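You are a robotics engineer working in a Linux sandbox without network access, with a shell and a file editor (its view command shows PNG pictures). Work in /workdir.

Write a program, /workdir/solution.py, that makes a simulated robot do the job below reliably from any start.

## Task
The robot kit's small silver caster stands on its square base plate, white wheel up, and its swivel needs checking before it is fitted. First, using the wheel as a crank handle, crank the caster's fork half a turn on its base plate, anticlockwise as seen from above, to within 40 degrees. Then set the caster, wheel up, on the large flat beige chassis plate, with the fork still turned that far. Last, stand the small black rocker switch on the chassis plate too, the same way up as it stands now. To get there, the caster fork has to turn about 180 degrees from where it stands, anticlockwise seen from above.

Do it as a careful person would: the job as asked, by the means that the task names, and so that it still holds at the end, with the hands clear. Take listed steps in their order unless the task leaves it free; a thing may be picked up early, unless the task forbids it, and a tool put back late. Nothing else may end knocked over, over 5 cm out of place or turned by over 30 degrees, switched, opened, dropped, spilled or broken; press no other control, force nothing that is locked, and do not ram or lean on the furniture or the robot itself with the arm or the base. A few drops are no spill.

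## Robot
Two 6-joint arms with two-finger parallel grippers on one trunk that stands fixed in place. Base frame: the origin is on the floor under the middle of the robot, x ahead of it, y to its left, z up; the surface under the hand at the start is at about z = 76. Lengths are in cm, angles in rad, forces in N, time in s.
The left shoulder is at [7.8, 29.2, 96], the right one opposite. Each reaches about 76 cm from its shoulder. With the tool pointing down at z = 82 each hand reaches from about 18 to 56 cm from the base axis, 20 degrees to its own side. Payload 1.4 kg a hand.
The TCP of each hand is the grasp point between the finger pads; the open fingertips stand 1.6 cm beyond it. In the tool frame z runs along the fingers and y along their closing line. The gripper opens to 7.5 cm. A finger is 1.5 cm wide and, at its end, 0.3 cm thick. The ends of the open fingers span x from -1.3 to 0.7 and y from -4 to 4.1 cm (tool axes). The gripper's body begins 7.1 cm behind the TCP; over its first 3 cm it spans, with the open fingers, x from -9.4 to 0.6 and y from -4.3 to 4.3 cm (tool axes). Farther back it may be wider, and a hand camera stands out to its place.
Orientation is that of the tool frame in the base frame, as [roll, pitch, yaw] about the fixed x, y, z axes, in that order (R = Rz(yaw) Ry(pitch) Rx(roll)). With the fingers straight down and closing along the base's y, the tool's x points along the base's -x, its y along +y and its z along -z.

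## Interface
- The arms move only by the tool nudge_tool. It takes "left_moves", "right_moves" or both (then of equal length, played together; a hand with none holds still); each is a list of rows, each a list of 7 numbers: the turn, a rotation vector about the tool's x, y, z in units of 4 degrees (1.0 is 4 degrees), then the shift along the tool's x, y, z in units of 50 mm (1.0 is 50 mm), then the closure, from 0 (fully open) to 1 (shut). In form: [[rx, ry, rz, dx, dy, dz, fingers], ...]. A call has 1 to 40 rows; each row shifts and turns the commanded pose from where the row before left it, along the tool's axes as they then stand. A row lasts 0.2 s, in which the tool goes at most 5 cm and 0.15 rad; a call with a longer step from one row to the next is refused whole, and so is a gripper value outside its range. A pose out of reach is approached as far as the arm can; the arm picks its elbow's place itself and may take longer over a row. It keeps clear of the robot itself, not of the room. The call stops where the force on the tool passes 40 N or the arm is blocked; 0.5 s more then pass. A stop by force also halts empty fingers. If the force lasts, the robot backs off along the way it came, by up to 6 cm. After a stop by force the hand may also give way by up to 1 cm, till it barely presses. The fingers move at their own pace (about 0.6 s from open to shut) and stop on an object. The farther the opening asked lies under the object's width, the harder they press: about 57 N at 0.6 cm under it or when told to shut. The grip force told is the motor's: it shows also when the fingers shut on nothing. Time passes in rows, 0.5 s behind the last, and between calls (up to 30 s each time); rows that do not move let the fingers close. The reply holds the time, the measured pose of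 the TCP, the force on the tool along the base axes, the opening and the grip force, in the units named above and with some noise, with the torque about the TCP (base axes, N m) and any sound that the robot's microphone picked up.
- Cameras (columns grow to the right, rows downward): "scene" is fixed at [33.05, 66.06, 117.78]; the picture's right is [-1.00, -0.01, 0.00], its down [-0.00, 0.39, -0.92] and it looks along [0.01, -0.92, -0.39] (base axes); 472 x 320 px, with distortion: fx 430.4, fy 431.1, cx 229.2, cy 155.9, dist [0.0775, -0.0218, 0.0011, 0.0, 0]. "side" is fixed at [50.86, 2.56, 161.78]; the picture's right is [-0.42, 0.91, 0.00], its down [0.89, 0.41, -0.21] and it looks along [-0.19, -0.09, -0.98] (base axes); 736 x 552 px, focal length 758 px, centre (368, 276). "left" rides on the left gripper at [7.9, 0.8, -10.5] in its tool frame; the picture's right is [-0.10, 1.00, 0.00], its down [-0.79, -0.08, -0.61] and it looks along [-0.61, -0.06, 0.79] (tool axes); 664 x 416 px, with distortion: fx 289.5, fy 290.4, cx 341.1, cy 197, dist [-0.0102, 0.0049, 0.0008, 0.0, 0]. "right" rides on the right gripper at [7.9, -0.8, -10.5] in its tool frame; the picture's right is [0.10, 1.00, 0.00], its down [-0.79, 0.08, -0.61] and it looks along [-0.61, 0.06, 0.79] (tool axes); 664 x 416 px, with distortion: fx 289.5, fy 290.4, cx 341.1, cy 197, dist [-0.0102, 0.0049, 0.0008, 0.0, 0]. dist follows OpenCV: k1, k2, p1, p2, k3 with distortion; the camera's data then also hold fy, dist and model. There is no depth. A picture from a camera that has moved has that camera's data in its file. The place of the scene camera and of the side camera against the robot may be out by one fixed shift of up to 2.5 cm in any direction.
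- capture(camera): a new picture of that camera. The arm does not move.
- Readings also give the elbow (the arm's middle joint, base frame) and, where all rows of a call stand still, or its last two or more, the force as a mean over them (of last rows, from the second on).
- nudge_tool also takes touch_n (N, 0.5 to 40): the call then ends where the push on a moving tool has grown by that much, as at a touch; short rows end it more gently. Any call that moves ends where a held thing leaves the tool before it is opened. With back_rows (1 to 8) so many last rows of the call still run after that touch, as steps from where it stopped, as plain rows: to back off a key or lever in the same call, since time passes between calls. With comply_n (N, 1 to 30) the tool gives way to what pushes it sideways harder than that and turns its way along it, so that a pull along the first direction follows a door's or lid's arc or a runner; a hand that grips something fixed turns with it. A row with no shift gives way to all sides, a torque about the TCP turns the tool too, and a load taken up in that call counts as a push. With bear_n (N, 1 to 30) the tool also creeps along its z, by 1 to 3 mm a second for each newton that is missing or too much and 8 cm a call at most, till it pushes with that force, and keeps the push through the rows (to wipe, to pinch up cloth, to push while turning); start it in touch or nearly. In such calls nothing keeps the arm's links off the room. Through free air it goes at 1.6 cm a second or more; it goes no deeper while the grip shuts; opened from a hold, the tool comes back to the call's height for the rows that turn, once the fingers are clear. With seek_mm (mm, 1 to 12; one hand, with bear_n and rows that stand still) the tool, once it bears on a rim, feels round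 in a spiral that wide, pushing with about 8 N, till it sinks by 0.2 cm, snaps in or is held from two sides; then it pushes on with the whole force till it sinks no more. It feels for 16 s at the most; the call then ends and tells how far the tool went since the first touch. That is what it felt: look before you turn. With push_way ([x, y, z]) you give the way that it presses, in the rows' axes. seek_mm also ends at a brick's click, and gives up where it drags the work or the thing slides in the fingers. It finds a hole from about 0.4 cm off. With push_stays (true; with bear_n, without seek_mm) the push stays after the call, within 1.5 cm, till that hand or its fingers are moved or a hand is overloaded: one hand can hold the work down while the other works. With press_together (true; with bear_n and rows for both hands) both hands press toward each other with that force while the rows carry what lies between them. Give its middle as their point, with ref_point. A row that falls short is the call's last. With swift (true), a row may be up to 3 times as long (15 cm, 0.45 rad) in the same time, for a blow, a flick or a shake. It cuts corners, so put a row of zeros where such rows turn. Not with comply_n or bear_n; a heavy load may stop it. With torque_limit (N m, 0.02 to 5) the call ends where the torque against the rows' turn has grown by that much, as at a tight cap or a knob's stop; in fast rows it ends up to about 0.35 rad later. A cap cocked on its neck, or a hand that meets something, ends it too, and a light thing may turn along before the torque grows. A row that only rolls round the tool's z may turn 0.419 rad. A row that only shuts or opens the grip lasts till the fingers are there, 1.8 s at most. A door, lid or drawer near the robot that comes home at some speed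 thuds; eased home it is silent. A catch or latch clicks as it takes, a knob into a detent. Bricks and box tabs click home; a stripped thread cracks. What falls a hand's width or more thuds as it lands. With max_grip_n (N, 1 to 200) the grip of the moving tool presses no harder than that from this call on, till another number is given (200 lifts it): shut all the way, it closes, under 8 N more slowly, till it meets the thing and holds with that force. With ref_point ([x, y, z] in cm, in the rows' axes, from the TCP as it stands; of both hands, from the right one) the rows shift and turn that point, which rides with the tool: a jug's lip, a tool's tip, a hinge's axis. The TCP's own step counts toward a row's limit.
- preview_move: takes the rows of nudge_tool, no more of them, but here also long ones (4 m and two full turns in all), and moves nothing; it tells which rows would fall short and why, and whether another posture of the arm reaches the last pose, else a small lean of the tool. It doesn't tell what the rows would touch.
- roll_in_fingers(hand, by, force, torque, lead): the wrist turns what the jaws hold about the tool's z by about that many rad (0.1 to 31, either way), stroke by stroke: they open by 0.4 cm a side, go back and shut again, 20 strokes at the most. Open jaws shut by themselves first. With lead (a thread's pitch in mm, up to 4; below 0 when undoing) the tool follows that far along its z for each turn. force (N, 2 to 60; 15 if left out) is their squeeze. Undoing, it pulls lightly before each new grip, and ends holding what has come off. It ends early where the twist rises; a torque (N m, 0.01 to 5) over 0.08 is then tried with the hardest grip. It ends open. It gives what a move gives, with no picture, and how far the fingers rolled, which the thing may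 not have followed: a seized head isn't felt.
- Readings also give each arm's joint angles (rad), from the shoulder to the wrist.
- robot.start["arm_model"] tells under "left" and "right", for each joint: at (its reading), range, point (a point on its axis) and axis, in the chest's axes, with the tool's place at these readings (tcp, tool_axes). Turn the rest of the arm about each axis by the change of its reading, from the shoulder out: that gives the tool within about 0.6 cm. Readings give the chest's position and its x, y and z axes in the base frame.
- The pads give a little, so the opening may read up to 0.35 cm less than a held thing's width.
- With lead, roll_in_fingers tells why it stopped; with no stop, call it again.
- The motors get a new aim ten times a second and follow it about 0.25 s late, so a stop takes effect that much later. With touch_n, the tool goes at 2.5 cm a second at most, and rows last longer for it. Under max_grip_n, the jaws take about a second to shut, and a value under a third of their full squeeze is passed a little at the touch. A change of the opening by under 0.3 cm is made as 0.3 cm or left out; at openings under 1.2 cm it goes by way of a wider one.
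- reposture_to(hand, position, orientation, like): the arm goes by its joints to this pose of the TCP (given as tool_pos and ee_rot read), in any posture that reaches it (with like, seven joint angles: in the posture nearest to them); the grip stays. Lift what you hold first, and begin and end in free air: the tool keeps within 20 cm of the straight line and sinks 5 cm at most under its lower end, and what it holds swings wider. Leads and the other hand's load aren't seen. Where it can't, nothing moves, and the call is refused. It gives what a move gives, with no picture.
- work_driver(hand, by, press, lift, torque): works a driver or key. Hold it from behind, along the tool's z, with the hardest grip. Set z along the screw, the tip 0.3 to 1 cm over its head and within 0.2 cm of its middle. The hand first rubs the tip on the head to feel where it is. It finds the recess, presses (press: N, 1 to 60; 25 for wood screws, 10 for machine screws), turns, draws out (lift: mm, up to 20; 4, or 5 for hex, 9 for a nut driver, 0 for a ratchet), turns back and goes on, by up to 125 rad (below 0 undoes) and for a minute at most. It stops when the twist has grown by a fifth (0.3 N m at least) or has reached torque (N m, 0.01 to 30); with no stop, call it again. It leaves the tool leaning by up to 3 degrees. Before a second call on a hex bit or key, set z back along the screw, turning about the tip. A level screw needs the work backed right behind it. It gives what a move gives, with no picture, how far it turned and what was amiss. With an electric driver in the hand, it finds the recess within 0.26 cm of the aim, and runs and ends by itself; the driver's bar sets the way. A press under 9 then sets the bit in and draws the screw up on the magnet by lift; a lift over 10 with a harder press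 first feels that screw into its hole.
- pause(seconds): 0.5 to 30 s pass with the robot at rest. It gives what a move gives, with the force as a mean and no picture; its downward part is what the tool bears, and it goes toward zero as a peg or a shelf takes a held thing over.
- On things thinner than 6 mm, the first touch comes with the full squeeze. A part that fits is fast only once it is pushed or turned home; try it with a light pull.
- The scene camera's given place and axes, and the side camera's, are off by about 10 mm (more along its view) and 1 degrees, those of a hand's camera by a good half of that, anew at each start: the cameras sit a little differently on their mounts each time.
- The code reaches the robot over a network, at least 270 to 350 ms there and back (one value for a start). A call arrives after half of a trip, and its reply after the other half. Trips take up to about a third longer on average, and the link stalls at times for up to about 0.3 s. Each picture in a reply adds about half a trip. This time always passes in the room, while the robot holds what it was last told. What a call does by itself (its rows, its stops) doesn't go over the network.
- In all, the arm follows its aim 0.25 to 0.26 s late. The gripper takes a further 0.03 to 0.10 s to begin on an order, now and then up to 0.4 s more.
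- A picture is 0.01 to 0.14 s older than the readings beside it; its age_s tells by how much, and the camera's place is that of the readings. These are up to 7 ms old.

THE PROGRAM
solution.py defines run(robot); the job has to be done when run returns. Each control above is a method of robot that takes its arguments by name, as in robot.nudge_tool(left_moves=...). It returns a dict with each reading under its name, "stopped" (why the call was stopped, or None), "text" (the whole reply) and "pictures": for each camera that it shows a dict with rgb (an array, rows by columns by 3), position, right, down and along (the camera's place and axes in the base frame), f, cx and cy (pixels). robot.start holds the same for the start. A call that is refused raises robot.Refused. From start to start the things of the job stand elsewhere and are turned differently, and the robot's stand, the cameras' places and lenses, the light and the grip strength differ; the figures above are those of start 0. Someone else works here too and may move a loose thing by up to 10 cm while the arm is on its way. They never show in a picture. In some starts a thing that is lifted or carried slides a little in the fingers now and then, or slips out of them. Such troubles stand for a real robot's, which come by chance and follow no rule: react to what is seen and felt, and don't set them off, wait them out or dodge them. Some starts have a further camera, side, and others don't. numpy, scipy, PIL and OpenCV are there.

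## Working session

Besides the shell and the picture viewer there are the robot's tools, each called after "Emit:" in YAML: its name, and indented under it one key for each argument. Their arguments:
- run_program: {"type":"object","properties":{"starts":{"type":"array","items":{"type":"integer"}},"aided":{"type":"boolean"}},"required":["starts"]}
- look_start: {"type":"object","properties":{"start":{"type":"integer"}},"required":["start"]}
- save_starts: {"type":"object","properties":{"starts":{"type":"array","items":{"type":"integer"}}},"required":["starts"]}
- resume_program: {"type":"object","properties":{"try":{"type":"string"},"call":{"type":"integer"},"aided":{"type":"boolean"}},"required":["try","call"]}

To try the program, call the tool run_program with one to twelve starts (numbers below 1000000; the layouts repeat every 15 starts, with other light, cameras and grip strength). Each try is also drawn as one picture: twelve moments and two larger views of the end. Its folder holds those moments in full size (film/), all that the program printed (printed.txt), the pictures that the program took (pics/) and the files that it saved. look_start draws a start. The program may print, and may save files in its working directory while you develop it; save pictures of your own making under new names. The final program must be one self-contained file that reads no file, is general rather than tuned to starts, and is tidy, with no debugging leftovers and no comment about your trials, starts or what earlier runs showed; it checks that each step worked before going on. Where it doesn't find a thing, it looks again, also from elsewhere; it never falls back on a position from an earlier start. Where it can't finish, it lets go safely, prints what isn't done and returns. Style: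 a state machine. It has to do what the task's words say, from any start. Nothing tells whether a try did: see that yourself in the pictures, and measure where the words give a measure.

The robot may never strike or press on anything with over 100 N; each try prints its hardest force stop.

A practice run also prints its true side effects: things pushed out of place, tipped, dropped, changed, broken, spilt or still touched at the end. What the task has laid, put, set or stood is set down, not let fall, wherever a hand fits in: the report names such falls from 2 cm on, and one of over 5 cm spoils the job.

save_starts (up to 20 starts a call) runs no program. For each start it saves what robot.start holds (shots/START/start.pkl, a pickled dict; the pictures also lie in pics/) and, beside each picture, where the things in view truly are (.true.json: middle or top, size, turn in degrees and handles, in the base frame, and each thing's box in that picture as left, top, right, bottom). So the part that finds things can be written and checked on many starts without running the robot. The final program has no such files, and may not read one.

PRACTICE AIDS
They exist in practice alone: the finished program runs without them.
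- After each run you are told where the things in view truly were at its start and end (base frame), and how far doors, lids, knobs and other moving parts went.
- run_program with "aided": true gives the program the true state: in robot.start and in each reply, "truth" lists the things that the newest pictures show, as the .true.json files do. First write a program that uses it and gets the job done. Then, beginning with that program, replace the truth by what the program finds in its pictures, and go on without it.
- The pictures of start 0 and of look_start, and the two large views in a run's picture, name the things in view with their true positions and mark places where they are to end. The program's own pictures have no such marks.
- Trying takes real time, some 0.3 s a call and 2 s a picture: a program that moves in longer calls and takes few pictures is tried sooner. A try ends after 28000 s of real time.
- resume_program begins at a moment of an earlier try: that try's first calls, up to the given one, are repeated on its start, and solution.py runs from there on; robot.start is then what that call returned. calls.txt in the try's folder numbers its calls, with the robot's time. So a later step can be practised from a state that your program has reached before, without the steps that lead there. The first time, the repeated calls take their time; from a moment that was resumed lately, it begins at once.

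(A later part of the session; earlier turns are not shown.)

```bash
cd /workdir; cat src/a_head.py src/b_view.py
```

```text
"""Crank a caster's fork half a turn, then set the caster and a rocker switch on the chassis plate.

Lengths are in cm, angles in rad and forces in N, in the robot's base frame. Everything is found
with the two hand cameras; the job itself is the state machine in class Job.
"""
from collections import Counter, namedtuple
from enum import Enum, auto
from functools import cached_property
from itertools import combinations, product

import cv2
import numpy as np
from scipy.optimize import least_squares, minimize
from scipy.spatial.transform import Rotation

BENCH_Z = 76.0
PLATE_Z = BENCH_Z + 0.3
FULL_GAP = 7.5


def wrap(angle, period=2 * np.pi):
    """The equivalent of an angle that lies nearest to zero."""
    return (angle + period / 2) % period - period / 2


def ramp(value, zero, one):
    return np.clip((value - zero) / (one - zero), 0, 1)


def heading(angle):
    return np.array([np.cos(angle), np.sin(angle)])


def turn_z(angle):
    c, s = np.cos(angle), np.sin(angle)
    return np.array([[c, -s, 0], [s, c, 0], [0, 0, 1]])


def box(xs, ys, zs):
    return np.array(list(product(xs, ys, zs)), float)


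def ring(radius, count=16):
    return radius * heading(np.arange(count) * 2 * np.pi / count).T


def prism(outline, zs):
    return np.array([(x, y, z) for x, y in outline for z in zs])


# ---------------------------------------------------------------- pictures

FOREIGN, WOOD, BEIGE = range(3)             # the channels of View.colours
FINGER_APEX = np.array([0.68, 0.15, 1.5])   # the tip's corner nearest the camera, y from the pad
FINGER_SECTIONS = [box((-0.5, 0.7), (0, 0.3), (1.6,)),
                   box((-2.5, 1.0), (0, 1.15), (-2.5,)),
                   box((-6.0, 1.1), (0, 2.6), (-6.3,))]
GRIPPER_BODY = box((-9.4, 1.0), (-6.5, 6.5), (-6.0, -9.5))


class View:
    """A hand camera's picture, with the pose of the hand that took it."""

    def __init__(self, picture, tcp, axes, gap, mount):
        self.rgb = picture["rgb"]
        self.height, self.width = self.rgb.shape[:2]
        self.focal = np.array([picture["f"], picture.get("fy", picture["f"])])
        self.centre = np.array([picture["cx"], picture["cy"]])
        self.dist = np.array(picture.get("dist", np.zeros(5)), float)
        self.tcp, self.axes, self.gap = tcp, axes, gap
        self.origin = tcp + axes @ mount[0]
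        self.camera_axes = axes @ mount[1]
        self.clear = self._clear_of_gripper()

    @cached_property
    def colours(self):
        """Per pixel, from 0 to 1: how foreign it is to bench and plate, how much it looks like
        the bench's wood and how much like the plate."""
        rgb = self.rgb.astype(np.float32)
        red, green, blue = np.moveaxis(np.log(rgb + 20), -1, 0)
        chroma, warmth = rgb[..., 0] - rgb[..., 2], red - blue
        foreign = np.minimum(ramp(chroma / self._background(chroma), 0.75, 0.2),
                             ramp(warmth / self._background(100 * warmth) * 100, 0.95, 0.65))
        wood = ramp(red - green, 0.22, 0.32) * ramp(green - blue, 0.02, 0.12)
        wood_green = np.average(green, weights=wood * self.clear + 1e-6)
        beige = (1 - wood) * ramp(green - wood_green, 0.15, 0.4) * ramp(warmth, 0.15, 0.3)
        return np.dstack([foreign, wood, beige]).astype(np.float32)

    @cached_property
    def tones(self):
        """Per pixel: its lightness and its warmth against the light round it, and how foreign it is."""
        red, green, blue = np.moveaxis(self.rgb.astype(np.float32), -1, 0)
        light = cv2.blur(green, (41, 41)) + 20
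        return np.dstack([green / light, (red - blue) / light, self.colours[..., FOREIGN]])

    def _background(self, image):
        typical = max(np.percentile(image[self.clear > 0], 75), 10)
        filled = np.clip(np.where(self.clear, image, typical), 0.5 * typical, 255).astype(np.uint8)
        return cv2.resize(cv2.medianBlur(filled[::4, ::4].copy(), 51), (self.width, self.height))

    def _distort(self, xy):
        k1, k2, p1, p2, k3 = self.dist
        x, y = xy[..., 0], xy[..., 1]
        r2 = np.minimum(x * x + y * y, 2.5)
        gain = 1 + r2 * (k1 + r2 * (k2 + r2 * k3))
        return np.stack([x * gain + 2 * p1 * x * y + p2 * (r2 + 2 * x * x),
                         y * gain + 2 * p2 * x * y + p1 * (r2 + 2 * y * y)], -1)

    def project(self, points):
        local = (points - self.origin) @ self.camera_axes
        return self.centre + self.focal * self._distort(local[..., :2] / np.maximum(local[..., 2:], 0.5))

    def rays(self, pixels):
        seen = (np.asarray(pixels, float) - self.centre) / self.focal
        xy = seen
        for _ in range(3):
            xy = xy + seen - self._distort(xy)
        return np.insert(xy, 2, 1.0, axis=-1) @ self.camera_axes.T

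    def sample(self, image, points):
        """An image's values at a grid of points, and which of the points are in sight."""
        u, v = np.moveaxis(self.project(points).astype(np.float32), -1, 0)
        in_sight = cv2.remap(self.clear, u, v, cv2.INTER_NEAREST) > 0
        return cv2.remap(image, u, v, cv2.INTER_LINEAR, borderMode=cv2.BORDER_REPLICATE), in_sight

    def _clear_of_gripper(self):
        solids = [GRIPPER_BODY]
        for side, (upper, lower) in product((-1, 1), zip(FINGER_SECTIONS, FINGER_SECTIONS[1:])):
            solids.append((np.vstack([upper, lower]) + (0, self.gap / 2, 0)) * (1, side, 1))
        clear = np.ones((self.height, self.width), np.uint8)
        for solid in solids:
            outline = cv2.convexHull(self.project(self.tcp + solid @ self.axes.T).round().astype(np.int32))
            cv2.fillConvexPoly(clear, outline, 0)
        return cv2.erode(clear, np.ones((7, 7), np.uint8))


def on_level(origin, rays, z):
    """Where rays from the origin meet the level z."""
    return origin + rays * (z - origin[..., 2:]) / np.minimum(rays[..., 2:], -1e-3)


def given_mount(picture, tcp, axes):
    """The camera's place and axes in the tool frame, as the robot tells them."""
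    camera_axes = np.column_stack([picture[key] for key in ("right", "down", "along")])
    return axes.T @ (picture["position"] - tcp), axes.T @ camera_axes


def find_apex(brightness, guess, reach=44):
    """The pixel of a dark fingertip that points up into a lighter background."""
    corner = np.round(guess).astype(int) - reach
    patch = brightness[corner[1]:corner[1] + 3 * reach, corner[0]:corner[0] + 2 * reach]
    level = (np.percentile(patch[-12:], 15) + np.percentile(patch[:reach], 25)) / 2
    dark = cv2.resize(patch.astype(np.float32), None, fx=4, fy=4) < level
    labels = cv2.connectedComponents(dark.astype(np.uint8))[1]
    rows, columns = np.nonzero(labels == np.bincount(labels[-1], dark[-1]).argmax())
    return corner + np.array([columns[rows < rows.min() + 8].mean() + 0.5, rows.min()]) / 4 - 0.5


def mount_shift(views):
    """How far the camera sits off its given place (tool frame), from the fingertips; None if unsure."""
    view = views[0]
    brightness = np.max([v.rgb[..., 0] for v in views], axis=0)
    tips = np.array([view.tcp + view.axes @ ((FINGER_APEX + (0, view.gap / 2, 0)) * (1, side, 1))
                     for side in (-1, 1)])
    rays = view.rays([find_apex(brightness, pixel) for pixel in view.project(tips)])
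    sides = np.column_stack([-rays[0], rays[1]])
    depths = np.linalg.lstsq(sides, tips[1] - tips[0], rcond=None)[0]
    misfit = np.linalg.norm(sides @ depths - (tips[1] - tips[0]))
    shift = view.axes.T @ (tips.mean(0) - view.origin - depths @ rays / 2)
    return shift if misfit < 0.2 and np.linalg.norm(shift) < 4.5 else None


def hand_skew(views):
    """The rotation from the hand's read axes to its true ones, found by making the views agree
    on the bench's grain; None if unsure. Each view's place is allowed to be a little off."""
    sift = cv2.SIFT_create(contrastThreshold=0.015)
    features = [sift.detectAndCompute(cv2.cvtColor(v.rgb, cv2.COLOR_RGB2GRAY), v.clear) for v in views]
    pairs, rays = [], []
    for i, j in combinations([k for k, found in enumerate(features) if len(found[0]) > 1], 2):
        for best, second in cv2.BFMatcher().knnMatch(features[i][1], features[j][1], k=2):
            if best.distance < 0.75 * second.distance:
                pairs.append((i, j))
                rays.append([views[i].rays(features[i][0][best.queryIdx].pt),
                             views[j].rays(features[j][0][best.trainIdx].pt)])
    if len(pairs) < 60:
        return None
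    pairs, rays = np.array(pairs), np.array(rays)
    tcps, origins = np.array([v.tcp for v in views]), np.array([v.origin for v in views])

    def gaps(x):
        skew = Rotation.from_rotvec(x[:3]).as_matrix()
        cameras = (tcps + (origins - tcps) @ skew.T + 0.5 * x[3:].reshape(-1, 3))[pairs]
        spots = on_level(cameras, rays @ skew.T, BENCH_Z + 0.1)
        distance = np.linalg.norm(spots - cameras, axis=-1).mean(1, keepdims=True)
        return (spots[:, 0] - spots[:, 1])[:, :2] * (30 / distance) ** 2

    x = np.zeros(3 + 3 * len(views))
    for scale in np.repeat((1.5, 0.5, 0.2, 0.1), 2):
        weights = 1 / (1 + (np.linalg.norm(gaps(x), axis=1, keepdims=True) / scale) ** 2)
        weights *= 50 / np.linalg.norm(weights)
        x = least_squares(lambda y: np.append(gaps(y) * weights, y[3:]), x).x
    agreeing = np.sum(np.linalg.norm(gaps(x), axis=1) < 0.3)
    return Rotation.from_rotvec(x[:3]).as_matrix() if agreeing > 40 and np.linalg.norm(x[:3]) < 0.17 else None
```

```bash
cd /workdir; cat src/c_find.py src/d_arm.py
```

```text
# ---------------------------------------------------------------- finding things

MAP_STEP = 0.25
MAP_XY = np.stack(np.meshgrid(np.arange(24, 80, MAP_STEP), np.arange(-42, 42, MAP_STEP)), -1)
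SEEN_LEVEL = BENCH_Z + 0.2   # where things seem to stand, as the arms hang a little lower than read
PLAIN, SURE, FAINT = 1.05, 0.92, 0.55   # scores of sightings

# pos is the middle of the thing's foot; margin is the lead of its score over that of any other pose.
Sighting = namedtuple("Sighting", "shape pos angles score margin", defaults=(0.0, 0.0))
PlatePose = namedtuple("PlatePose", "xy yaw")


def mirrored(half_outline):
    return np.array(half_outline + [(x, -y) for x, y in reversed(half_outline)], float)


class CasterShape:
    """The caster. Its angles are the wheel's bearing from the pivot and the base's yaw."""
    name = "caster"
    radius, height, detail, angle_step = 2.7, 3.2, 15, np.pi / 6
    periods = np.array([2 * np.pi, np.pi])
    handle = np.array([1.5, 0, 2.0])   # the wheel's centre
    BASE = mirrored([(-1.68, 1.45), (-1.57, 1.72), (-1.3, 1.83), (-0.75, 1.8), (-0.25, 1.65),
                     (0.25, 1.65), (0.75, 1.8), (1.3, 1.83), (1.57, 1.72), (1.68, 1.45)])
    HOLES = [prism(ring(0.2, 8) + corner, (0.1,)) for corner in product((-1.18, 1.18), (-1.38, 1.38))]
    SWIVEL = np.vstack([prism(ring(1.45), (0.2,)), prism(ring(1.15), (0.65,))])
    WHEEL = np.vstack([prism(ring(1.2), (-0.4, 0.4)),
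                       prism(ring(1.1), (-0.78, 0.78))])[:, (0, 2, 1)] + handle
    CHEEK = np.array([(-0.7, 0.9, 0.7), (0.7, 0.9, 0.7), (1.8, 0.9, 1.85), (1.7, 0.9, 2.25), (1.3, 0.9, 2.3)])
    BASE_PARTS = [prism(BASE, (0.03,)), prism(BASE, (0.13,))]

    def parts(self, angles, to_camera):
        """Points, whether they are a convex solid's, and two shades to paint, from back to front."""
        fork, base = turn_z(angles[0]), turn_z(angles[1])
        near = np.array([1, np.copysign(1, to_camera @ fork[:, 1]), 1])
        return ([(outline @ base.T, False, (1, 0)) for outline in self.BASE_PARTS]
                + [(hole @ base.T, True, (0.15, 0)) for hole in self.HOLES]
                + [(self.SWIVEL, True, (0.9, 0)),
                   (self.CHEEK * near * (1, -1, 1) @ fork.T, True, (0.8, 0)),
                   (self.WHEEL @ fork.T, True, (1, 1)),
                   (self.CHEEK * near @ fork.T, True, (0.4, 0))])


class SwitchShape:
    """The rocker switch, turned about its axis and then tipped towards its bearing, its one angle.
    Unturned, its long side lies along the bearing."""
    name = "switch"
    radius, height, detail, angle_step = 1.1, 1.6, 28, np.pi / 12
    # From the foot up: the terminals, the body, the flange and the rocker, with their shades.
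    BLOCKS = [(box((-0.33, -0.3), (-0.22, 0.22), (0.0, 0.47)), 0.7, 0.7),
              (box((0.3, 0.33), (-0.22, 0.22), (0.0, 0.47)), 0.7, 0.7),
              (box((-0.64, 0.64), (-0.405, 0.405), (0.47, 1.27)), 0.8, 0.0),
              (box((-0.745, 0.745), (-0.51, 0.51), (1.27, 1.39)), 1.0, 0.4),
              (box((-0.57, 0.57), (-0.33, 0.33), (1.39, 1.6)), 1.0, 0.4)]

    def __init__(self, turn, tilt):
        self.turn, self.tilt, self.axes = turn, tilt, Rotation.from_euler("zy", (turn, tilt)).as_matrix()
        self.periods = np.array([2 * np.pi if tilt else np.pi])
        lowest = min((block @ self.axes[2]).min() for block, *_ in self.BLOCKS)
        self.foot = np.array([-0.95 * np.sin(tilt), 0, -lowest])
        self.handle = self.place(np.array([0, 0, 1.33]))   # the flange's centre

    def place(self, points):
        return points @ self.axes.T + self.foot

    def parts(self, angles, to_camera):
        turn = turn_z(angles[0])
        order = 1 if to_camera @ turn @ self.axes[:, 2] > 0 else -1
        return [(self.place(block) @ turn.T, True, shades) for block, *shades in self.BLOCKS[::order]]


CASTER = CasterShape()
SWITCH, SWITCH_UPSIDE_DOWN = SwitchShape(0, 0), SwitchShape(0, 2.95)
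SWITCH_ON_END, SWITCH_ON_SIDE = SwitchShape(0, 1.41), SwitchShape(np.pi / 2, 1.44)


def squared_gradient(image):
    """Edges as complex numbers whose angle is twice the edge's, so that their sign doesn't matter."""
    gradient = cv2.Sobel(image, cv2.CV_32F, 1, 0) + 1j * cv2.Sobel(image, cv2.CV_32F, 0, 1)
    return np.sum(gradient ** 2, -1)


def correlate(image, kernel):
    return cv2.filter2D(np.ascontiguousarray(image), -1, np.ascontiguousarray(kernel), borderType=cv2.BORDER_CONSTANT)


class Patch:
    """The piece of a view round one spot, to which a thing's painted shape is compared: by its
    edges, which are exact, and as a blob of foreign colour, which is seen from farther off."""
    OVERSAMPLE = 3

    def __init__(self, view, shape, pos, fineness, slack):
        self.view, self.shape, self.lift = view, shape, np.array([0, 0, shape.height / 2])
        self.middle = pos + self.lift
        self.depth = max((self.middle - view.origin) @ view.camera_axes[:, 2], 5.0)
        self.zoom = min(fineness * shape.detail * self.depth / view.focal[0], 2.0)
        self.per_cm, self.blur = self.zoom * view.focal[0] / self.depth, max(self.zoom, 1)
        self.size = 2 * int((1.35 * shape.radius + 0.3 + slack) * self.per_cm + 2)
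        self.corner = view.project(self.middle) - self.size / 2 / self.zoom
        warp = np.column_stack([np.eye(2) / self.zoom, self.corner])
        flags = cv2.INTER_LINEAR | cv2.WARP_INVERSE_MAP
        tones = cv2.warpAffine(cv2.GaussianBlur(view.tones, (0, 0), 0.55 / min(self.zoom, 1)), warp,
                               (self.size,) * 2, flags=flags, borderMode=cv2.BORDER_REPLICATE)
        clear = cv2.warpAffine(view.clear, warp, (self.size,) * 2, flags=flags)
        edges = squared_gradient(tones[..., :2].copy())
        self.edges = clear * edges / (cv2.GaussianBlur(np.abs(edges), (0, 0), 2 * self.blur) + (0.25 / self.blur) ** 2)
        self.foreign = clear * tones[..., 2]

    def templates(self, pos, angles):
        """The edges and the blob that the thing makes at this pose."""
        parts = self.shape.parts(angles, self.view.origin - pos)
        pixels = (self.view.project(pos + np.vstack([part[0] for part in parts])) - self.corner) * self.zoom
        pixels = np.round(((pixels + 0.5) * self.OVERSAMPLE - 0.5) * 16).astype(np.int32)
        canvas = np.zeros((self.size * self.OVERSAMPLE,) * 2 + (2,), np.uint8)
        for points, convex, shades in parts:
            outline, pixels = pixels[:len(points)], pixels[len(points):]
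            cv2.fillPoly(canvas, [cv2.convexHull(outline) if convex else outline],
                         [255.0 * shade for shade in shades], shift=4)
        small = cv2.resize(canvas, (self.size,) * 2, interpolation=cv2.INTER_AREA).astype(np.float32) / 255
        painted = cv2.GaussianBlur(small, (0, 0), 0.8 * self.blur)
        edges, body = squared_gradient(painted), painted[..., 0].copy()
        blob = body - cv2.GaussianBlur(body, (0, 0), 0.25 * self.shape.radius * self.per_cm)
        return edges / (np.abs(edges).sum() + 1), blob / (np.vdot(blob, body) + 1)

    def score(self, pos, angles):
        """How sure it is that the thing is there: about 1.2 if so, and under 0.9 for other things."""
        edges, blob = self.templates(pos, angles)
        agreement = np.tanh(1.5 * (np.exp(-1j * np.angle(edges)) * self.edges).real)
        inside, outside = (np.average(self.foreign, weights=np.maximum(side * blob, 1e-9)) for side in (1, -1))
        return np.vdot(np.abs(edges), agreement) + 0.5 * inside - outside

    def slide(self, angles):
        """The best place in the patch for the thing at these angles."""
        edges, blob = self.templates(self.middle - self.lift, angles)
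        scores = (correlate(self.edges.real, edges.real) + correlate(self.edges.imag, edges.imag)
                  + correlate(self.foreign, blob))
        _, score, _, pixel = cv2.minMaxLoc(scores)
        ray = self.view.rays(self.corner + np.array(pixel) / self.zoom)
        return Sighting(self.shape, self.view.origin + self.depth * ray - self.lift, np.array(angles), score)

    def polish(self, start, blob_weight):
        """The best pose near a given one; its depth is held loosely to the level of the bench."""
        right, down, _ = self.view.camera_axes.T
        count = 3 + len(start.angles)
        steps = np.eye(count) * 1.5 / self.shape.radius / self.per_cm
        steps[:3, :3] = np.array([right, down, 0.5 * (self.middle - self.view.origin) / self.shape.radius]) / self.per_cm

        def pose(x):
            return np.split(np.append(start.pos, start.angles) + x @ steps, [3])

        def cost(x):
            pos, angles = pose(x)
            edges, blob = self.templates(pos, angles)
            match = np.vdot(edges, self.edges).real + blob_weight * np.vdot(blob, self.foreign)
            return 0.02 * (pos[2] - SEEN_LEVEL) ** 2 - match

        x = np.zeros(count)
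        for _ in range(2):
            options = dict(initial_simplex=x + 1.5 * np.eye(count + 1, count, -1), xatol=0.15, fatol=0.003, maxfev=120)
            x = minimize(cost, x, method="Nelder-Mead", options=options).x
        return Sighting(self.shape, *pose(x), self.score(*pose(x)))


def alike(one, other):
    return one.shape is other.shape and np.abs(wrap(one.angles - other.angles, one.shape.periods)).max() < 0.6


def fit_shape(views, shape, spot):
    """The two poses near a spot in which a shape best explains the views, as the first view has them."""
    def score(fits):
        return np.mean([fit.score for fit in fits])

    patches = [Patch(view, shape, np.append(spot[:2], SEEN_LEVEL), 0.5, slack=1.6) for view in views]
    trials = product(*(np.arange(0, period - 0.1, shape.angle_step) for period in shape.periods))
    candidates = []
    for fits in sorted(([patch.slide(angles) for patch in patches] for angles in trials), key=score, reverse=True):
        if not any(alike(fits[0], other[0]) for other in candidates):
            candidates.append(fits)
    for count, fineness, blob_weight in ((2 * len(shape.periods), 0.5, 1.0), (2, 1.0, 0.0)):
        candidates = [[Patch(view, shape, fit.pos, fineness, slack=0.3).polish(fit, blob_weight)
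                       for view, fit in zip(views, fits)] for fits in candidates[:count]]
        candidates.sort(key=score, reverse=True)
    return [fits[0]._replace(score=score(fits)) for fits in candidates]


def fit_thing(views, shapes, spot):
    """The best sighting near a spot of a thing that has one of these shapes."""
    fits = [fit for shape in shapes for fit in fit_shape(views, shape, spot)]
    best = max(fits, key=lambda fit: fit.score)
    return best._replace(margin=best.score - max((fit.score for fit in fits if not alike(fit, best)), default=0))


def top_view(views, z):
    """The views' colours laid out from above at level z, and how well each place is seen (0 to 1)."""
    points = np.insert(MAP_XY, 2, z, axis=-1)
    total, weight = 0.0, 0.0
    for view in views:
        colours, in_sight = view.sample(view.colours, points)
        steepness = (view.origin[2] - z) / np.linalg.norm(points - view.origin, axis=-1)
        trust = in_sight * ramp(steepness, 0.15, 0.7) ** 2
        total, weight = total + colours * trust[..., None], weight + trust
    return (total / (weight[..., None] + 1e-6)).astype(np.float32), np.minimum(4 * weight, 1).astype(np.float32)


def blob_map(views, shape):
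    """How much each place of the map looks like a lone thing of the shape's size."""
    spread = np.ones((2 * int(0.8 / MAP_STEP) + 1,) * 2) if len(views) > 1 else np.ones((1, 1))
    total, weight = 0.0, 0.3
    for view in views:
        colours, seen = top_view([view], BENCH_Z + shape.height / 2)
        inner, outer = (cv2.GaussianBlur(colours[..., FOREIGN] * (seen > 0), (0, 0), size / MAP_STEP)
                        for size in (0.45 * shape.radius, shape.radius + 0.8))
        seen = cv2.erode(np.sqrt(seen), spread)
        total, weight = total + cv2.dilate(inner - 1.5 * outer, spread) * seen, weight + seen
    return cv2.GaussianBlur(total / weight, (0, 0), 0.4 / MAP_STEP)


def sight(view, shape, pos):
    """The share of the room round a thing that a view shows."""
    points = pos + prism(np.vstack([ring(shape.radius + 0.5), ring(shape.radius / 2)]), (0, shape.height))
    return view.sample(view.clear, points[None])[1].mean()


def find_thing(views, shapes, allowed, tries):
    """Fit a thing's shapes to the likeliest blobs in the allowed part of the map; the best sighting or None."""
    size = shapes[0]
    blobs = blob_map(views, size) * allowed
    sightings = []
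    while len(sightings) < tries and blobs.max() > 0.02 and all(s.score < PLAIN for s in sightings):
        spot = np.append(MAP_XY[np.unravel_index(blobs.argmax(), blobs.shape)], BENCH_Z)
        blobs[np.linalg.norm(MAP_XY - spot[:2], axis=-1) < size.radius + 1.0] = 0
        best_views = sorted(views, key=lambda v: np.linalg.norm(v.origin - spot) / (0.01 + sight(v, size, spot) ** 4))
        sightings.append(fit_thing(best_views[:2], shapes, spot))
    FIND_LOG.append(sightings)
    return max(sightings, key=lambda sighting: sighting.score, default=None)
FIND_LOG = []


PLATE_OUTLINE = mirrored([(-10.3, 0.0), (-10.0, 2.8), (-9.3, 5.0), (-8.3, 6.6), (-6.9, 7.3), (-6.9, 4.85),
                          (9.3, 4.85), (9.9, 3.4), (10.3, 0.0)])
PLATE_HOLES = [ring(0.95) + (-7.35, 0)] + [
    box((u - du, u + du), (side * v - dv, side * v + dv), (0,))[(0, 1, 3, 2), :2]
    for u, v, du, dv in ((0.27, 0, 0.7, 0.5), (-2.5, 2.15, 1.0, 0.33), (-2.5, 2.15, 0.35, 0.68),
                         (4.15, 1.83, 0.18, 0.62), (-9.1, 0, 0.13, 3.1))
    for side in (-1, 1)]


def plate_template(yaw):
    """A map of the plate about its middle: 1 on it, -1 in its holes and in a band round it."""
    half = int(14 / MAP_STEP)
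    template = np.zeros((2 * half + 1,) * 2, np.uint8)
    for outline, shade in [(PLATE_OUTLINE, 1)] + [(hole, 0) for hole in PLATE_HOLES]:
        pixels = (outline @ turn_z(yaw)[:2, :2].T / MAP_STEP + half) * 16
        cv2.fillPoly(template, [pixels.round().astype(np.int32)], shade, shift=4)
    band = cv2.distanceTransform(1 - template, cv2.DIST_L2, 3) < 2.0 / MAP_STEP
    return 2 * template.astype(np.float32) - band


def find_plate(views, expected=None):
    """The plate's pose, or None. If it is known to be near somewhere, that settles close calls."""
    colours, seen = top_view(views, PLATE_Z)
    evidence = (colours[..., BEIGE] - colours[..., WOOD]) * seen

    def best_at(yaw):
        template = plate_template(yaw)
        score = cv2.filter2D(evidence, -1, template, borderType=cv2.BORDER_CONSTANT) / np.abs(template).sum()
        if expected is not None:
            moved = np.linalg.norm(MAP_XY - expected.xy, axis=-1) + 5 * abs(wrap(yaw - expected.yaw))
            score = score - 0.02 * ramp(moved, 0.5, 4.0)
        cell = np.unravel_index(score.argmax(), score.shape)
        return score[cell], yaw, cell

    _, yaw, _ = max(best_at(yaw) for yaw in np.radians(np.arange(0, 360, 5)))
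    score, yaw, cell = max(best_at(yaw + turn) for turn in np.radians(np.arange(-4, 5)))
    area = np.abs(plate_template(yaw))
    in_sight = cv2.filter2D(seen, -1, area / area.sum(), borderType=cv2.BORDER_CONSTANT)[cell]
    PLATE_LOG.append((score, in_sight))
    return PlatePose(MAP_XY[cell], yaw) if in_sight > 0.25 and score > 0.45 * in_sight else None
PLATE_LOG = []

# ---------------------------------------------------------------- arms

CAMERA_CORNER = np.array([9.7, 0, -9.1])   # in the tool frame


class Setback(Exception):
    """A step did not work out. With lost, the bench has to be surveyed before going on."""

    def __init__(self, reason, lost=False):
        super().__init__(reason)
        self.lost = lost


class Pose(namedtuple("Pose", "pos yaw lean")):
    """A hand pose with a level closing line. At yaw 0 the fingers close along y and lean towards +x.
    The fields may be arrays that broadcast together."""

    @property
    def axes(self):
        yaw, lean = np.broadcast_arrays(self.yaw, self.lean)
        cy, sy, cl, sl = np.cos(yaw), np.sin(yaw), np.cos(lean), np.sin(lean)
        return np.moveaxis(np.array([[-cl * cy, -sy, sl * cy], [-cl * sy, cy, sl * sy], [-sl, 0 * cl, -cl]]),
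                           (0, 1), (-2, -1))

    def raised(self, rise):
        """Drawn back along the fingers until it is that much higher."""
        return self._replace(pos=self.pos - self.axes[..., 2] * rise / np.cos(self.lean))

    def lifted(self, rise):
        return self._replace(pos=self.pos + (0, 0, rise))

    def towards(self, other, share):
        return Pose(*(a + share * (b - a) for a, b in zip(self, other)))

    def turned(self, angle, pivot):
        return Pose(pivot + turn_z(angle) @ (self.pos - pivot), self.yaw + angle, self.lean)


class Arm:
    """One arm with its gripper and camera. The joints are soft, so the pose asked of the robot
    (the aim) leads the wanted pose by whatever the readings show to be needed."""
    UPPER_ARM, FOREARM = 26.4, 25.2
    MAX_STRETCH, MAX_BEND, MAX_ROLL = 49.7, 1.72, 1.85
    STAND_X, STAND_Z = 21.0, 86.0   # the robot's own stand, with a margin
    TRAVEL_Z = 88.0

    def __init__(self, robot, side):
        self.robot, self.side, self.reading = robot, side, robot.start
        self.sign = 1 if side == "left" else -1
        self.base = np.array([6.0, 30.0 * self.sign, 96.0])
        self.skew, self.mount = np.eye(3), None
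        self.closure, self.loaded = max(1 - self.gap / FULL_GAP, 0.0), False
        self._aim_at_reading()

    @property
    def pos(self):
        return np.array(self.reading[self.side + "_tool_pos"], float)

    @property
    def axes(self):
        return self.skew @ Rotation.from_euler("xyz", self.reading[self.side + "_ee_rot"]).as_matrix()

    @property
    def gap(self):
        return self.reading[self.side + "_finger_gap"]

    @property
    def upward_force(self):
        return self.reading.get(self.side + "_mean force", self.reading[self.side + "_wrist_force"])[2]

    def posture(self, pose):
        """For a pose: the distance from shoulder to wrist, the wrist's roll, and the way outward.
        A wrist that is bent down to its limit counts as a stretch to the limit."""
        x, y, z = np.moveaxis(self.skew.T @ pose.axes, -1, 0)
        hand = pose.pos - 4.4 * x - 16.6 * z - self.base
        radius = np.linalg.norm(hand[..., :2], axis=-1)
        out = hand * (1, 1, 0) / radius[..., None]
        across = np.cross((0, 0, 1), out)
        outward_lean = np.arctan2(np.sum(out * z, -1), -z[..., 2])
        ahead, up = radius - 2 - 7.4 * np.sin(outward_lean), hand[..., 2] + 7.4 * np.cos(outward_lean)
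        stretch = np.hypot(ahead, up)
        cosine = (self.FOREARM ** 2 + stretch ** 2 - self.UPPER_ARM ** 2) / (2 * self.FOREARM * stretch)
        bend = np.arctan2(up, ahead) + np.arcsin(np.minimum(cosine, 1)) - outward_lean
        roll = np.arctan2(np.sum(across * x, -1), np.sum(across * y, -1))
        return np.maximum(stretch, self.MAX_STRETCH + 30 * (bend - self.MAX_BEND)), np.abs(roll), out

    def strain(self, pose, slack=0.0):
        """How hard a pose is for the arm: 0 when easy, infinite when out of reach."""
        stretch, roll, _ = self.posture(pose)
        camera = pose.pos + pose.axes @ CAMERA_CORNER
        clear = (camera[..., 0] > self.STAND_X - slack) | (camera[..., 2] > self.STAND_Z)
        possible = clear & (stretch < self.MAX_STRETCH + slack) & (roll < self.MAX_ROLL + 0.2 * slack)
        cost = ramp(stretch, 43, self.MAX_STRETCH) ** 2 + 0.5 * ramp(roll, 1.4, self.MAX_ROLL)
        return np.where(possible, cost, np.inf)

    def drawn_in(self, pose, slack=0.0):
        """The pose, brought nearer if the arm would be too straight there: it then loses its way."""
        stretch, _, out = self.posture(pose)
        return pose._replace(pos=pose.pos - 1.1 * out * max(stretch - self.MAX_STRETCH - slack, 0))

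    # -- pictures

    def capture(self):
        """A picture with the readings that belong to it."""
        picture = self.robot.capture(camera=self.side)["pictures"][self.side]
        return picture, self.pos, self.skew.T @ self.axes, self.gap

    def view(self, shot=None):
        picture, tcp, read_axes, gap = shot or self.capture()
        return View(picture, tcp, self.skew @ read_axes, gap, self.mount or given_mount(picture, tcp, read_axes))

    def calibrate(self, shots):
        """Learn the camera's true place on the hand and the hand's true tilt from a survey."""
        shift = mount_shift([self.view(shot) for shot in shots])
        if shift is None:
            raise Setback(f"the {self.side} fingertips are not clear in the pictures", lost=True)
        place, camera_axes = given_mount(*shots[0][:3])
        self.mount = (place + shift, camera_axes)
        skew = hand_skew([self.view(shot) for shot in shots])
        if skew is not None:
            self.skew = skew

    # -- moves

    def _aim_at_reading(self):
        axes = self.axes
        yaw = np.arctan2(-axes[0, 1], axes[1, 1])
        self.pose = Pose(self.pos, yaw, np.arctan2(axes[:2, 2] @ heading(yaw), -axes[2, 2]))
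        self.aim_pos, self.aim_axes, self.lead = self.pos, self.skew.T @ axes, np.zeros(3)

    def follow(self, poses, speed=3.0, rest=0, **options):
        """Pass through the poses at so many cm a row, then stand still for some rows."""
        rows = []
        for self.pose in poses:
            shift = self.drawn_in(self.pose._replace(pos=self.pose.pos + self.lead), 1.1).pos - self.aim_pos
            turn = Rotation.from_matrix(self.aim_axes.T @ self.skew.T @ self.pose.axes).as_rotvec()
            count = int(max(np.linalg.norm(shift) / speed, np.linalg.norm(turn) / 0.11)) + 1
            for _ in range(count):
                rows.append([*np.degrees(turn / count) / 4, *self.aim_axes.T @ shift / count / 5, self.closure])
                self.aim_axes = self.aim_axes @ Rotation.from_rotvec(turn / count).as_matrix()
            self.aim_pos = self.aim_pos + shift
        rows = np.array(rows + [[0] * 6 + [self.closure]] * rest, float).tolist()
        for first in range(0, len(rows), 40):
            self._play(rows[first:first + 40], options)

    def _play(self, rows, options):
        try:
            self.reading = self.robot.nudge_tool(**{self.side + "_moves": rows}, **options)
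            trouble = self.reading["stopped"]
            if not trouble and "out of reach" in self.reading["text"]:
                trouble = "is at the end of its reach"
                self._restart()
        except self.robot.Refused as refusal:
            trouble = f"refused a move: {refusal}"
        if self.loaded and self.gap < (1 - self.closure) * FULL_GAP + 0.1:
            self.loaded, trouble = False, "has lost what it held"
        if trouble:
            self._aim_at_reading()
            raise Setback(f"the {self.side} arm {trouble}")

    def _restart(self):
        """After a move that fell short the robot's aim is unknown, so give it a new one outright."""
        self._aim_at_reading()
        pose = self.drawn_in(self.pose, -1.0)
        orientation = Rotation.from_matrix(self.skew.T @ pose.axes).as_euler("xyz")
        self.reading = self.robot.reposture_to(hand=self.side, position=pose.pos.tolist(), orientation=orientation.tolist())

    def path_to(self, pose, stride):
        turn = np.hypot(pose.yaw - self.pose.yaw, pose.lean - self.pose.lean)
        count = int((np.linalg.norm(pose.pos - self.pose.pos) + 6 * turn) / stride) + 1
        return [self.pose.towards(pose, step / count) for step in range(1, count + 1)]

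    def travel(self, pose):
        """Go to a pose by way of free air, without minding the last centimetre."""
        self.lead = np.zeros(3)
        up, over = (p.raised(max(self.TRAVEL_Z - p.pos[2], 0)) for p in (self.pose, pose))
        way = [self.drawn_in(up.towards(over, share), -1.0) for share in np.linspace(0, 1, 9)]
        self.follow(way + [pose])

    def _correct(self, correction):
        self.lead = np.clip(self.lead + correction, -3.0, 3.0)

    def steer(self, pose, tolerance, stride=1.5):
        """Go to a pose in short legs, making up for the arm's lag after each."""
        for leg in self.path_to(pose, stride):
            self._correct(0.7 * (self.pose.pos - self.pos))
            self.follow([leg], speed=1.0, rest=1)
        for attempt in range(12):
            error = pose.pos - self.pos
            distance = np.linalg.norm(error)
            if distance < tolerance + 0.02 * attempt:
                return
            self._correct(error * max(0.5, 0.14 / distance))
            self.follow([pose], speed=1.0, rest=1)
        if np.linalg.norm(pose.pos - self.pos) > tolerance + 0.4:
            raise Setback(f"the {self.side} hand does not get to its place")

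    def open(self, gap):
        self.closure, self.loaded = 1 - gap / FULL_GAP, False
        self.follow([], rest=1)

    def grip(self, width):
        """Close on a thing, only to just under its width, so that fingers that slip can't fling it."""
        self.closure = 1 - (width - 0.5) / FULL_GAP
        self.follow([], rest=1, max_grip_n=20)
        self.follow([], rest=2)
        if abs(self.gap - width) > 0.3:
            raise Setback(f"the {self.side} fingers closed to {self.gap:.2f} cm instead of {width} cm")

    def lower(self, expected_z):
        """Sink until the hand or its load rests: it stops dead at the expected height, or with a force
        beyond the friction felt while it sank freely. Then take back most of the push, but stay in touch."""
        heights, friction, lag = [self.pos[2]], self.upward_force + 4, 0.5
        while heights[-1] > expected_z - 2.0 and len(heights) < 30:
            near = heights[-1] < expected_z + 1.7
            step = 0.35 if near else 0.6
            if not near:
                self._correct(0.5 * (self.pose.pos - self.pos) * (1, 1, 0))
            self.follow([self.pose.lifted(-step)], speed=0.4, rest=3)
            heights.append(self.pos[2])
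            sunk = heights[-3] - heights[-1] if len(heights) > 2 else step
            rests = self.upward_force > friction + 2.3 or (sunk < 0.12 and heights[-1] < expected_z + 0.5)
            if sunk > 1.5 * step:
                friction, lag = self.upward_force, self.pos[2] - self.aim_pos[2]
            elif rests and len(heights) > 3 and heights[-4] - heights[-1] < 0.45:
                if heights[-1] > expected_z + 1.5:
                    raise Setback(f"the {self.side} hand rests too high")
                push = max(self.pos[2] - self.aim_pos[2] - lag, 0)
                self.stay(lead=self.aim_pos + (0, 0, 0.65 * push) - self.pos)
                return
        raise Setback(f"the {self.side} hand feels nothing under it")

    def press(self):
        """Bear lightly on what the hand holds."""
        before = self.upward_force
        for depth in (1.2, 0.4, 0.4, 0.4, 0.4):
            self.follow([self.pose.lifted(-depth)], speed=0.4, rest=3)
            if self.upward_force > max(before, 0) + 4.5:
                break

    def stay(self, lead=(0, 0, 0)):
        """Want the hand where it is, and push no farther than by the lead."""
        self.pose, self.lead = self.pose._replace(pos=self.pos), np.array(lead, float)
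        self.follow([self.pose], speed=0.5)

    def park(self):
        parked = Pose(np.array([32.0, 40.0 * self.sign, 96.0]), 0.0, 0.0)
        if np.linalg.norm(self.pos - parked.pos) > 4:
            self.travel(parked)
```

```bash
cd /workdir; sed -n 1,300p src/e_job.py
```

```text
# ---------------------------------------------------------------- planning

class Grip(namedtuple("Grip", "shape turn width depth cost askew lean raises", defaults=(0.0, 0.0, 0.0, 0.0, False))):
    """A way to hold a thing by its handle: the hand's yaw against the thing's bearing, the width
    between the pads, and how far beyond the TCP the handle lies. Fingers that come in askew swing
    the thing into line; a grip that raises turns a toppled thing up by a quarter turn on its way."""

    def pose(self, pos, bearing):
        reach, _, height = self.shape.handle
        spot = pos + np.stack([reach * np.cos(bearing), reach * np.sin(bearing), height + 0 * bearing], -1)
        return Pose(spot, wrap(bearing + self.turn + self.askew), self.lean).raised(self.depth * np.cos(self.lean))

    def thing_in(self, pose):
        """Where the thing is when the hand holds it so at this pose."""
        bearing = pose.yaw - self.turn - self.askew
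        pos = pose.pos - self.pose(np.zeros(3), bearing).pos
        return Sighting(self.shape, np.append(pos[:2], SEEN_LEVEL), np.full(len(self.shape.periods), bearing))

    @property
    def final(self):
        """The grip as it is when the thing is set down."""
        if self.raises:
            shape = SWITCH_ON_END if self.shape is SWITCH_UPSIDE_DOWN else SWITCH
            return Grip(shape, self.shape.turn, self.width, self.depth, lean=self.lean + 1.42)
        return self._replace(askew=0.0)


def leaning(grips, max_lean):
    """The grips at each lean up to so many degrees; the more they lean, the more they cost."""
    return [grip._replace(lean=np.radians(lean), cost=grip.cost + 8 * (lean / max_lean) ** 3)
            for grip in grips for lean in range(0, max_lean + 1, 5)]


def deepened(grips, clearance):
    """The grips, each so deep that the fingertips stand that far over the ground."""
    return [grip._replace(depth=1.6 - (grip.shape.handle[2] - clearance - 0.6 * abs(np.sin(grip.lean))) / np.cos(grip.lean))
            for grip in grips]


ALONG, ACROSS = (0, np.pi), (-np.pi / 2, np.pi / 2)
TOPPLED_WIDTHS = {SWITCH_ON_END: 1.05, SWITCH_ON_SIDE: 1.5, SWITCH_UPSIDE_DOWN: 1.0}
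# The crank grip pinches the wheel's tread. The wheel spins freely, so the caster is carried by the fork's cheeks.
TREAD_GRIPS = leaning([Grip(CASTER, turn, 2.4, 1.1) for turn in ACROSS], 20)
CARRY_GRIPS = {
    CASTER: leaning([Grip(CASTER, turn, 1.9, 0.8, 8 * abs(askew), askew)
                     for turn in ALONG for askew in (0, -0.25, 0.25, -0.5, 0.5)], 50),
    # The switch tips easily across its terminals, so the fingers had better open along them.
    SWITCH: deepened(leaning([Grip(SWITCH, turn, 1.5) for turn in ACROSS]
                             + [Grip(SWITCH, turn, 1.05, cost=0.6) for turn in ALONG], 40), 0.48),
    **{shape: deepened(leaning([Grip(shape, turn, width, cost=8 * abs(askew), askew=askew)
                                for turn in ALONG for askew in (0, -0.5, 0.5)], 40), 0.0)
       for shape, width in TOPPLED_WIDTHS.items()}}
RAISING_GRIPS = {shape: deepened([Grip(shape, 0, width, lean=-0.64, raises=True)], 0.0)
                 for shape, width in TOPPLED_WIDTHS.items()}

# Places on the plate's centre line, with their costs; the switch's are clear of the holes.
PLATE_SPOTS = {CASTER: {-4.3: 0.1, -2.0: 0.0, 3.0: 2.5, 5.5: 2.7}, SWITCH: {5.8: 0.0, 2.6: 0.1, -5.2: 1.5}}
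TURNS = np.radians(np.arange(-180, 180, 15))
HOVER, POISE = 4.8, 2.4          # heights over a grip from which the hand looks
CLEARANCE = 2.0                  # under a carried thing
APART = 6.5                      # room that the hand needs between the caster and the switch
RELAY_COST = 2.5
MAX_STROKE, TURN_TOLERANCE = np.radians(65), np.radians(12)
HAND_CORNERS = np.vstack([CAMERA_CORNER + box((0,), (-2, 2), (0,)), box((-9.4, -7, -4.5), (-4.3, 0, 4.3), (-7.1,)),
                          box((-4.5,), (-3, 3), (-4.7,)), box((-2.5, 1), (-3, 3), (-2.5,)),
                          box((0,), (-2.2, 2.2), (1.6,))])

Stroke = namedtuple("Stroke", "cost arm grip angle")
Carry = namedtuple("Carry", "cost arm grip spot turn index")


def distance_to_line(point, start, ends):
    """From a point to the straight ways from one start to some ends, seen from above."""
    ways, offset = (ends - start)[..., :2], (point - start)[:2]
    share = np.clip(ways @ offset / (np.sum(ways ** 2, -1) + 1e-9), 0, 1)
    return np.linalg.norm(ways * share[..., None] - offset, axis=-1)


class Planner:
    """Chooses arms, grips and places for one thing, minding the other one and the grips that have
    failed. A cost is 0 for what is easy and infinite for what can't be done."""

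    def __init__(self, arms, thing, other, failures):
        self.arms, self.thing, self.other, self.failures = arms, thing, other, failures

    def strain(self, arm, pose, slack=0.0):
        """The cost of coming down to a pose."""
        corners = pose.pos[..., None, :] + HAND_CORNERS @ np.swapaxes(pose.axes, -1, -2) - self.other.pos
        gaps = np.maximum(np.hypot(corners[..., 0], corners[..., 1]) - self.other.shape.radius,
                          corners[..., 2] - self.other.shape.height)
        return (np.maximum(arm.strain(pose, slack), 0.5 * arm.strain(pose.raised(HOVER), slack + 0.5))
                + 8 * ramp(gaps.min(-1), 2.2, 0.2) ** 2)

    def options(self, grips):
        return [(arm, grip, grip.cost + 0.6 * self.failures[arm, grip.shape, grip.turn])
                for arm, grip in product(self.arms, grips)]

    def viewpoint(self, tried_yaws):
        """The arm and the pose for a steep, near look at the thing from a side not yet tried."""
        def cost(choice):
            arm, pose = choice
            ray = pose.pos + pose.axes @ arm.mount[0] - middle
            distance = np.linalg.norm(ray)
            return (arm.strain(pose, -0.3) + 0.1 * distance + 6 * ramp(ray[2] / distance, 0.9, 0.4) ** 2
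                    + 0.02 * np.linalg.norm(arm.pos - pose.pos) + 0.1 * abs(pose.yaw - arm.pose.yaw)
                    + sum(2 * ramp(abs(pose.yaw - yaw), 1.0, 0.0) for yaw in tried_yaws))

        middle = np.append(self.thing.pos[:2], SEEN_LEVEL + 1)
        poses = [Pose(middle, yaw, lean).raised(distance * np.cos(lean))
                 for yaw in TURNS[4:-3] for lean in np.radians(np.arange(0, 55, 5)) for distance in (8, 12, 16, 20)]
        return min(product(self.arms, poses), key=cost)

    def stroke(self, remaining):
        """The best next stroke of the crank; it is cut short where the arm's range ends."""
        shares = np.linspace(0, 1, 9)
        angles = shares * remaining / np.ceil(abs(remaining) / MAX_STROKE)
        strokes = []
        for arm, grip, cost in self.options(TREAD_GRIPS):
            poses = grip.pose(self.thing.pos, self.thing.angles[0] + angles)
            cost += 0.01 * np.linalg.norm(arm.pos - self.thing.pos) + 0.05 * abs(poses.yaw[0] - arm.pose.yaw)
            costs = cost + np.maximum.accumulate(self.strain(arm, poses)) + 8 * (1 - shares)
            strokes += [Stroke(costs[k], arm, grip, angles[k]) for k in range(2, len(shares))]
        return min(strokes, key=lambda stroke: stroke.cost)

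    def pick_costs(self, grips, spots, goals=None, goal_costs=None):
        """For the thing at each spot and turned by each of TURNS, the cost of taking it by one of
        the grips and, if there are goals, of setting it down on one of them."""
        best = np.full((len(spots), len(TURNS)), np.inf)
        for arm, grip, cost in self.options(grips):
            if goals is not None:
                cost += np.min(self.strain(arm, grip.final.pose(goals[:, None], TURNS)) + goal_costs[:, None])
            if np.isfinite(cost):
                picks = grip.pose(spots[:, None], self.thing.angles[0] + TURNS)
                best = np.minimum(best, cost + self.strain(arm, picks, -0.7))
        return best

    def carry(self, grips, spots, spot_costs):
        """The cheapest way to take the thing to one of the spots. spot_costs has a row for each
        spot, and one column or one for each of TURNS."""
        thing, best = self.thing, Carry(np.inf, *[None] * 5)
        passing = distance_to_line(self.other.pos, thing.pos, spots) < APART - 1.5
        spot_costs = spot_costs + (passing + 0.02 * np.linalg.norm(spots - thing.pos, axis=-1))[:, None]
        for arm, grip, cost in self.options(grips):
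            pick = grip.pose(thing.pos, thing.angles[0])
            cost += self.strain(arm, pick)
            if cost + spot_costs.min(initial=np.inf) >= best.cost:
                continue
            turns = wrap(TURNS + grip.final.turn - grip.turn - grip.askew)
            drops = grip.final.pose(spots[:, None], thing.angles[0] + TURNS)._replace(yaw=pick.yaw + turns)
            costs = cost + spot_costs + 0.2 * np.abs(turns) + self.strain(arm, drops)
            for share in (0.25, 0.5, 0.75):
                costs += 0.1 * arm.strain(pick.towards(drops, share).lifted(CLEARANCE), 0.5)
            index, turn = np.unravel_index(costs.argmin(), costs.shape)
            if costs[index, turn] < best.cost:
                best = Carry(costs[index, turn], arm, grip, spots[index], turns[turn], index)
        return best

    def way_round(self, arm, end):
        """The hand's way to a pose, bent round the other thing on the easier side."""
        poses = [arm.pose] + arm.path_to(end, 2.0)
        offsets = np.array([pose.pos - self.other.pos for pose in poses])[:, :2]
        radius = min(APART - 0.5, *np.linalg.norm(offsets[[0, -1]], axis=1))
        bearing = np.arctan2(*(offsets[-1] - offsets[0])[::-1])
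        widths = np.sqrt(np.maximum(radius ** 2 - (offsets @ heading(bearing)) ** 2, 0))
        ways = []
        for aside in (heading(bearing + turn) for turn in ACROSS):
            pushes = (widths > 0) * np.maximum(widths - offsets @ aside, 0)
            way = [pose._replace(pos=pose.pos + np.append(push * aside, 0)) for pose, push in zip(poses, pushes)]
            ways.append((0.1 * pushes.sum() + min(max(arm.strain(pose, 0.9) for pose in way), 3), way[1:-1]))
        return min(ways, key=lambda way: way[0])[1]


# ---------------------------------------------------------------- the job

class Swivel:
    """Counts how far the fork has turned on its base. The base looks the same after half a turn,
    so each sighting is read as the turn that takes the least unexpected movement of fork and base."""

    def __init__(self, first):
        self.first, self.zero = first, None
        self.turned, self.doubtful = 0.0, None
        self.expected, self.expected_bearing = 0.0, None

    def update(self, sighting):
        """Whether the sighting is believed; one that is far from the expected needs a second."""
        bearing, base_yaw = sighting.angles
        if self.zero is None:
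            moved = np.linalg.norm(sighting.pos - self.first.pos) > 3.5
            drift = wrap(bearing - base_yaw - self.first.angles[0] + self.first.angles[1], np.pi / 2)
            self.zero, self.expected_bearing = bearing - base_yaw - moved * drift, bearing
        guess = self.expected + wrap(bearing - self.expected_bearing) / 2
        turned = guess + wrap(bearing - base_yaw - self.zero - guess, np.pi)
        confirmed = self.doubtful is not None and abs(turned - self.doubtful) < 0.35
        if abs(turned - self.expected) < 0.9 or confirmed:
            self.turned, self.doubtful = turned, None
            self.expected, self.expected_bearing = turned, bearing
        else:
            self.doubtful = turned
        return self.doubtful is None

    @property
    def remaining(self):
        return np.pi - self.turned


class State(Enum):
    SURVEY = auto()
    INSPECT = auto()
    CRANK = auto()
    MAKE_ROOM = auto()
    CARRY_CASTER = auto()
    RAISE_SWITCH = auto()
    CARRY_SWITCH = auto()
    CHECK = auto()
    DONE = auto()
    FAILED = auto()


Hold = namedtuple("Hold", "arm grip home")   # home is the pose from which the thing was lifted, if it was
SHAPES = {"caster": [CASTER], "switch": [SWITCH, *TOPPLED_WIDTHS]}


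class Job:
    MAX_STEPS, MAX_SETBACKS = 90, 20
    SURVEY_POINTS = ((33, 20), (43, 16), (42, 2), (33, 0))
    SURVEY_OFFSETS = ((0, 0, 0), (6, 1, -3), (-3, -6, 1), (1, 7, -1), (-6, 2, -2))

    def __init__(self, robot):
        self.arms = [Arm(robot, side) for side in ("left", "right")]
        self.arm, self.hold = None, None
        self.things, self.plate, self.room, self.swivel = {}, None, None, None
        self.unsure, self.failures = [], Counter()
        self.surveys, self.handled, self.cranked, self.checked = 0, set(), False, False

    def run(self):
        steps = {State.SURVEY: self.survey,
                 State.INSPECT: self.inspect,
                 State.CRANK: self.crank,
                 State.MAKE_ROOM: self.make_room,
                 State.CARRY_CASTER: lambda: self.carry_to_plate("caster"),
                 State.RAISE_SWITCH: self.raise_switch,
                 State.CARRY_SWITCH: lambda: self.carry_to_plate("switch"),
                 State.CHECK: self.check}
        state, setbacks = State.SURVEY, 0
        for _ in range(self.MAX_STEPS):
            print(state.name)
            try:
                steps[state]()
                state = self.next_state()
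            except Setback as setback:
                print(f"  setback: {setback}")
                setbacks += 1
                self.get_clear()
                state = State.SURVEY if setback.lost or state is State.SURVEY else self.next_state()
            if setbacks > self.MAX_SETBACKS:
                state = State.FAILED
            if state in (State.DONE, State.FAILED):
                break
        self.finish(state)

    def next_state(self):
        if self.unsure:
            return State.INSPECT
        if not self.fork_turned():
            crowded = np.linalg.norm(self.things["caster"].pos - self.things["switch"].pos) < APART - 0.5
            in_reach = np.isfinite(self.planner("caster").stroke(self.swivel.remaining).cost)
            return State.CRANK if in_reach and not crowded else State.MAKE_ROOM
        if not self.on_plate("caster"):
            return State.CARRY_CASTER
        if self.things["switch"].shape is not SWITCH:
            return State.RAISE_SWITCH
        if not self.on_plate("switch"):
            return State.CARRY_SWITCH
        return State.DONE if self.checked else State.CHECK

    def fork_turned(self):
        """Once cranked to the half turn, the fork may be off by some more without a new stroke."""
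        self.cranked = abs(self.swivel.remaining) < (2.2 if self.cranked else 1) * TURN_TOLERANCE
        return self.cranked

    def plate_margin(self, pos):
        """How far inside the plate's outline a place is; negative outside."""
        local = (pos[:2] - self.plate.xy) @ turn_z(self.plate.yaw)[:2, :2]
        return cv2.pointPolygonTest(PLATE_OUTLINE.astype(np.float32), tuple(local), True)

    def on_plate(self, name):
        return self.plate_margin(self.things[name].pos) > self.things[name].shape.radius - 0.2

    def plate_spot(self, along):
        return np.append(self.plate.xy + along * heading(self.plate.yaw), SEEN_LEVEL + PLATE_Z - BENCH_Z)

    def planner(self, name):
        other, = (thing for key, thing in self.things.items() if key != name)
        return Planner(self.arms, self.things[name], other, self.failures)

    def use(self, arm):
        """Take the other arm out of the way."""
        self.arm = arm
        for other in self.arms:
```

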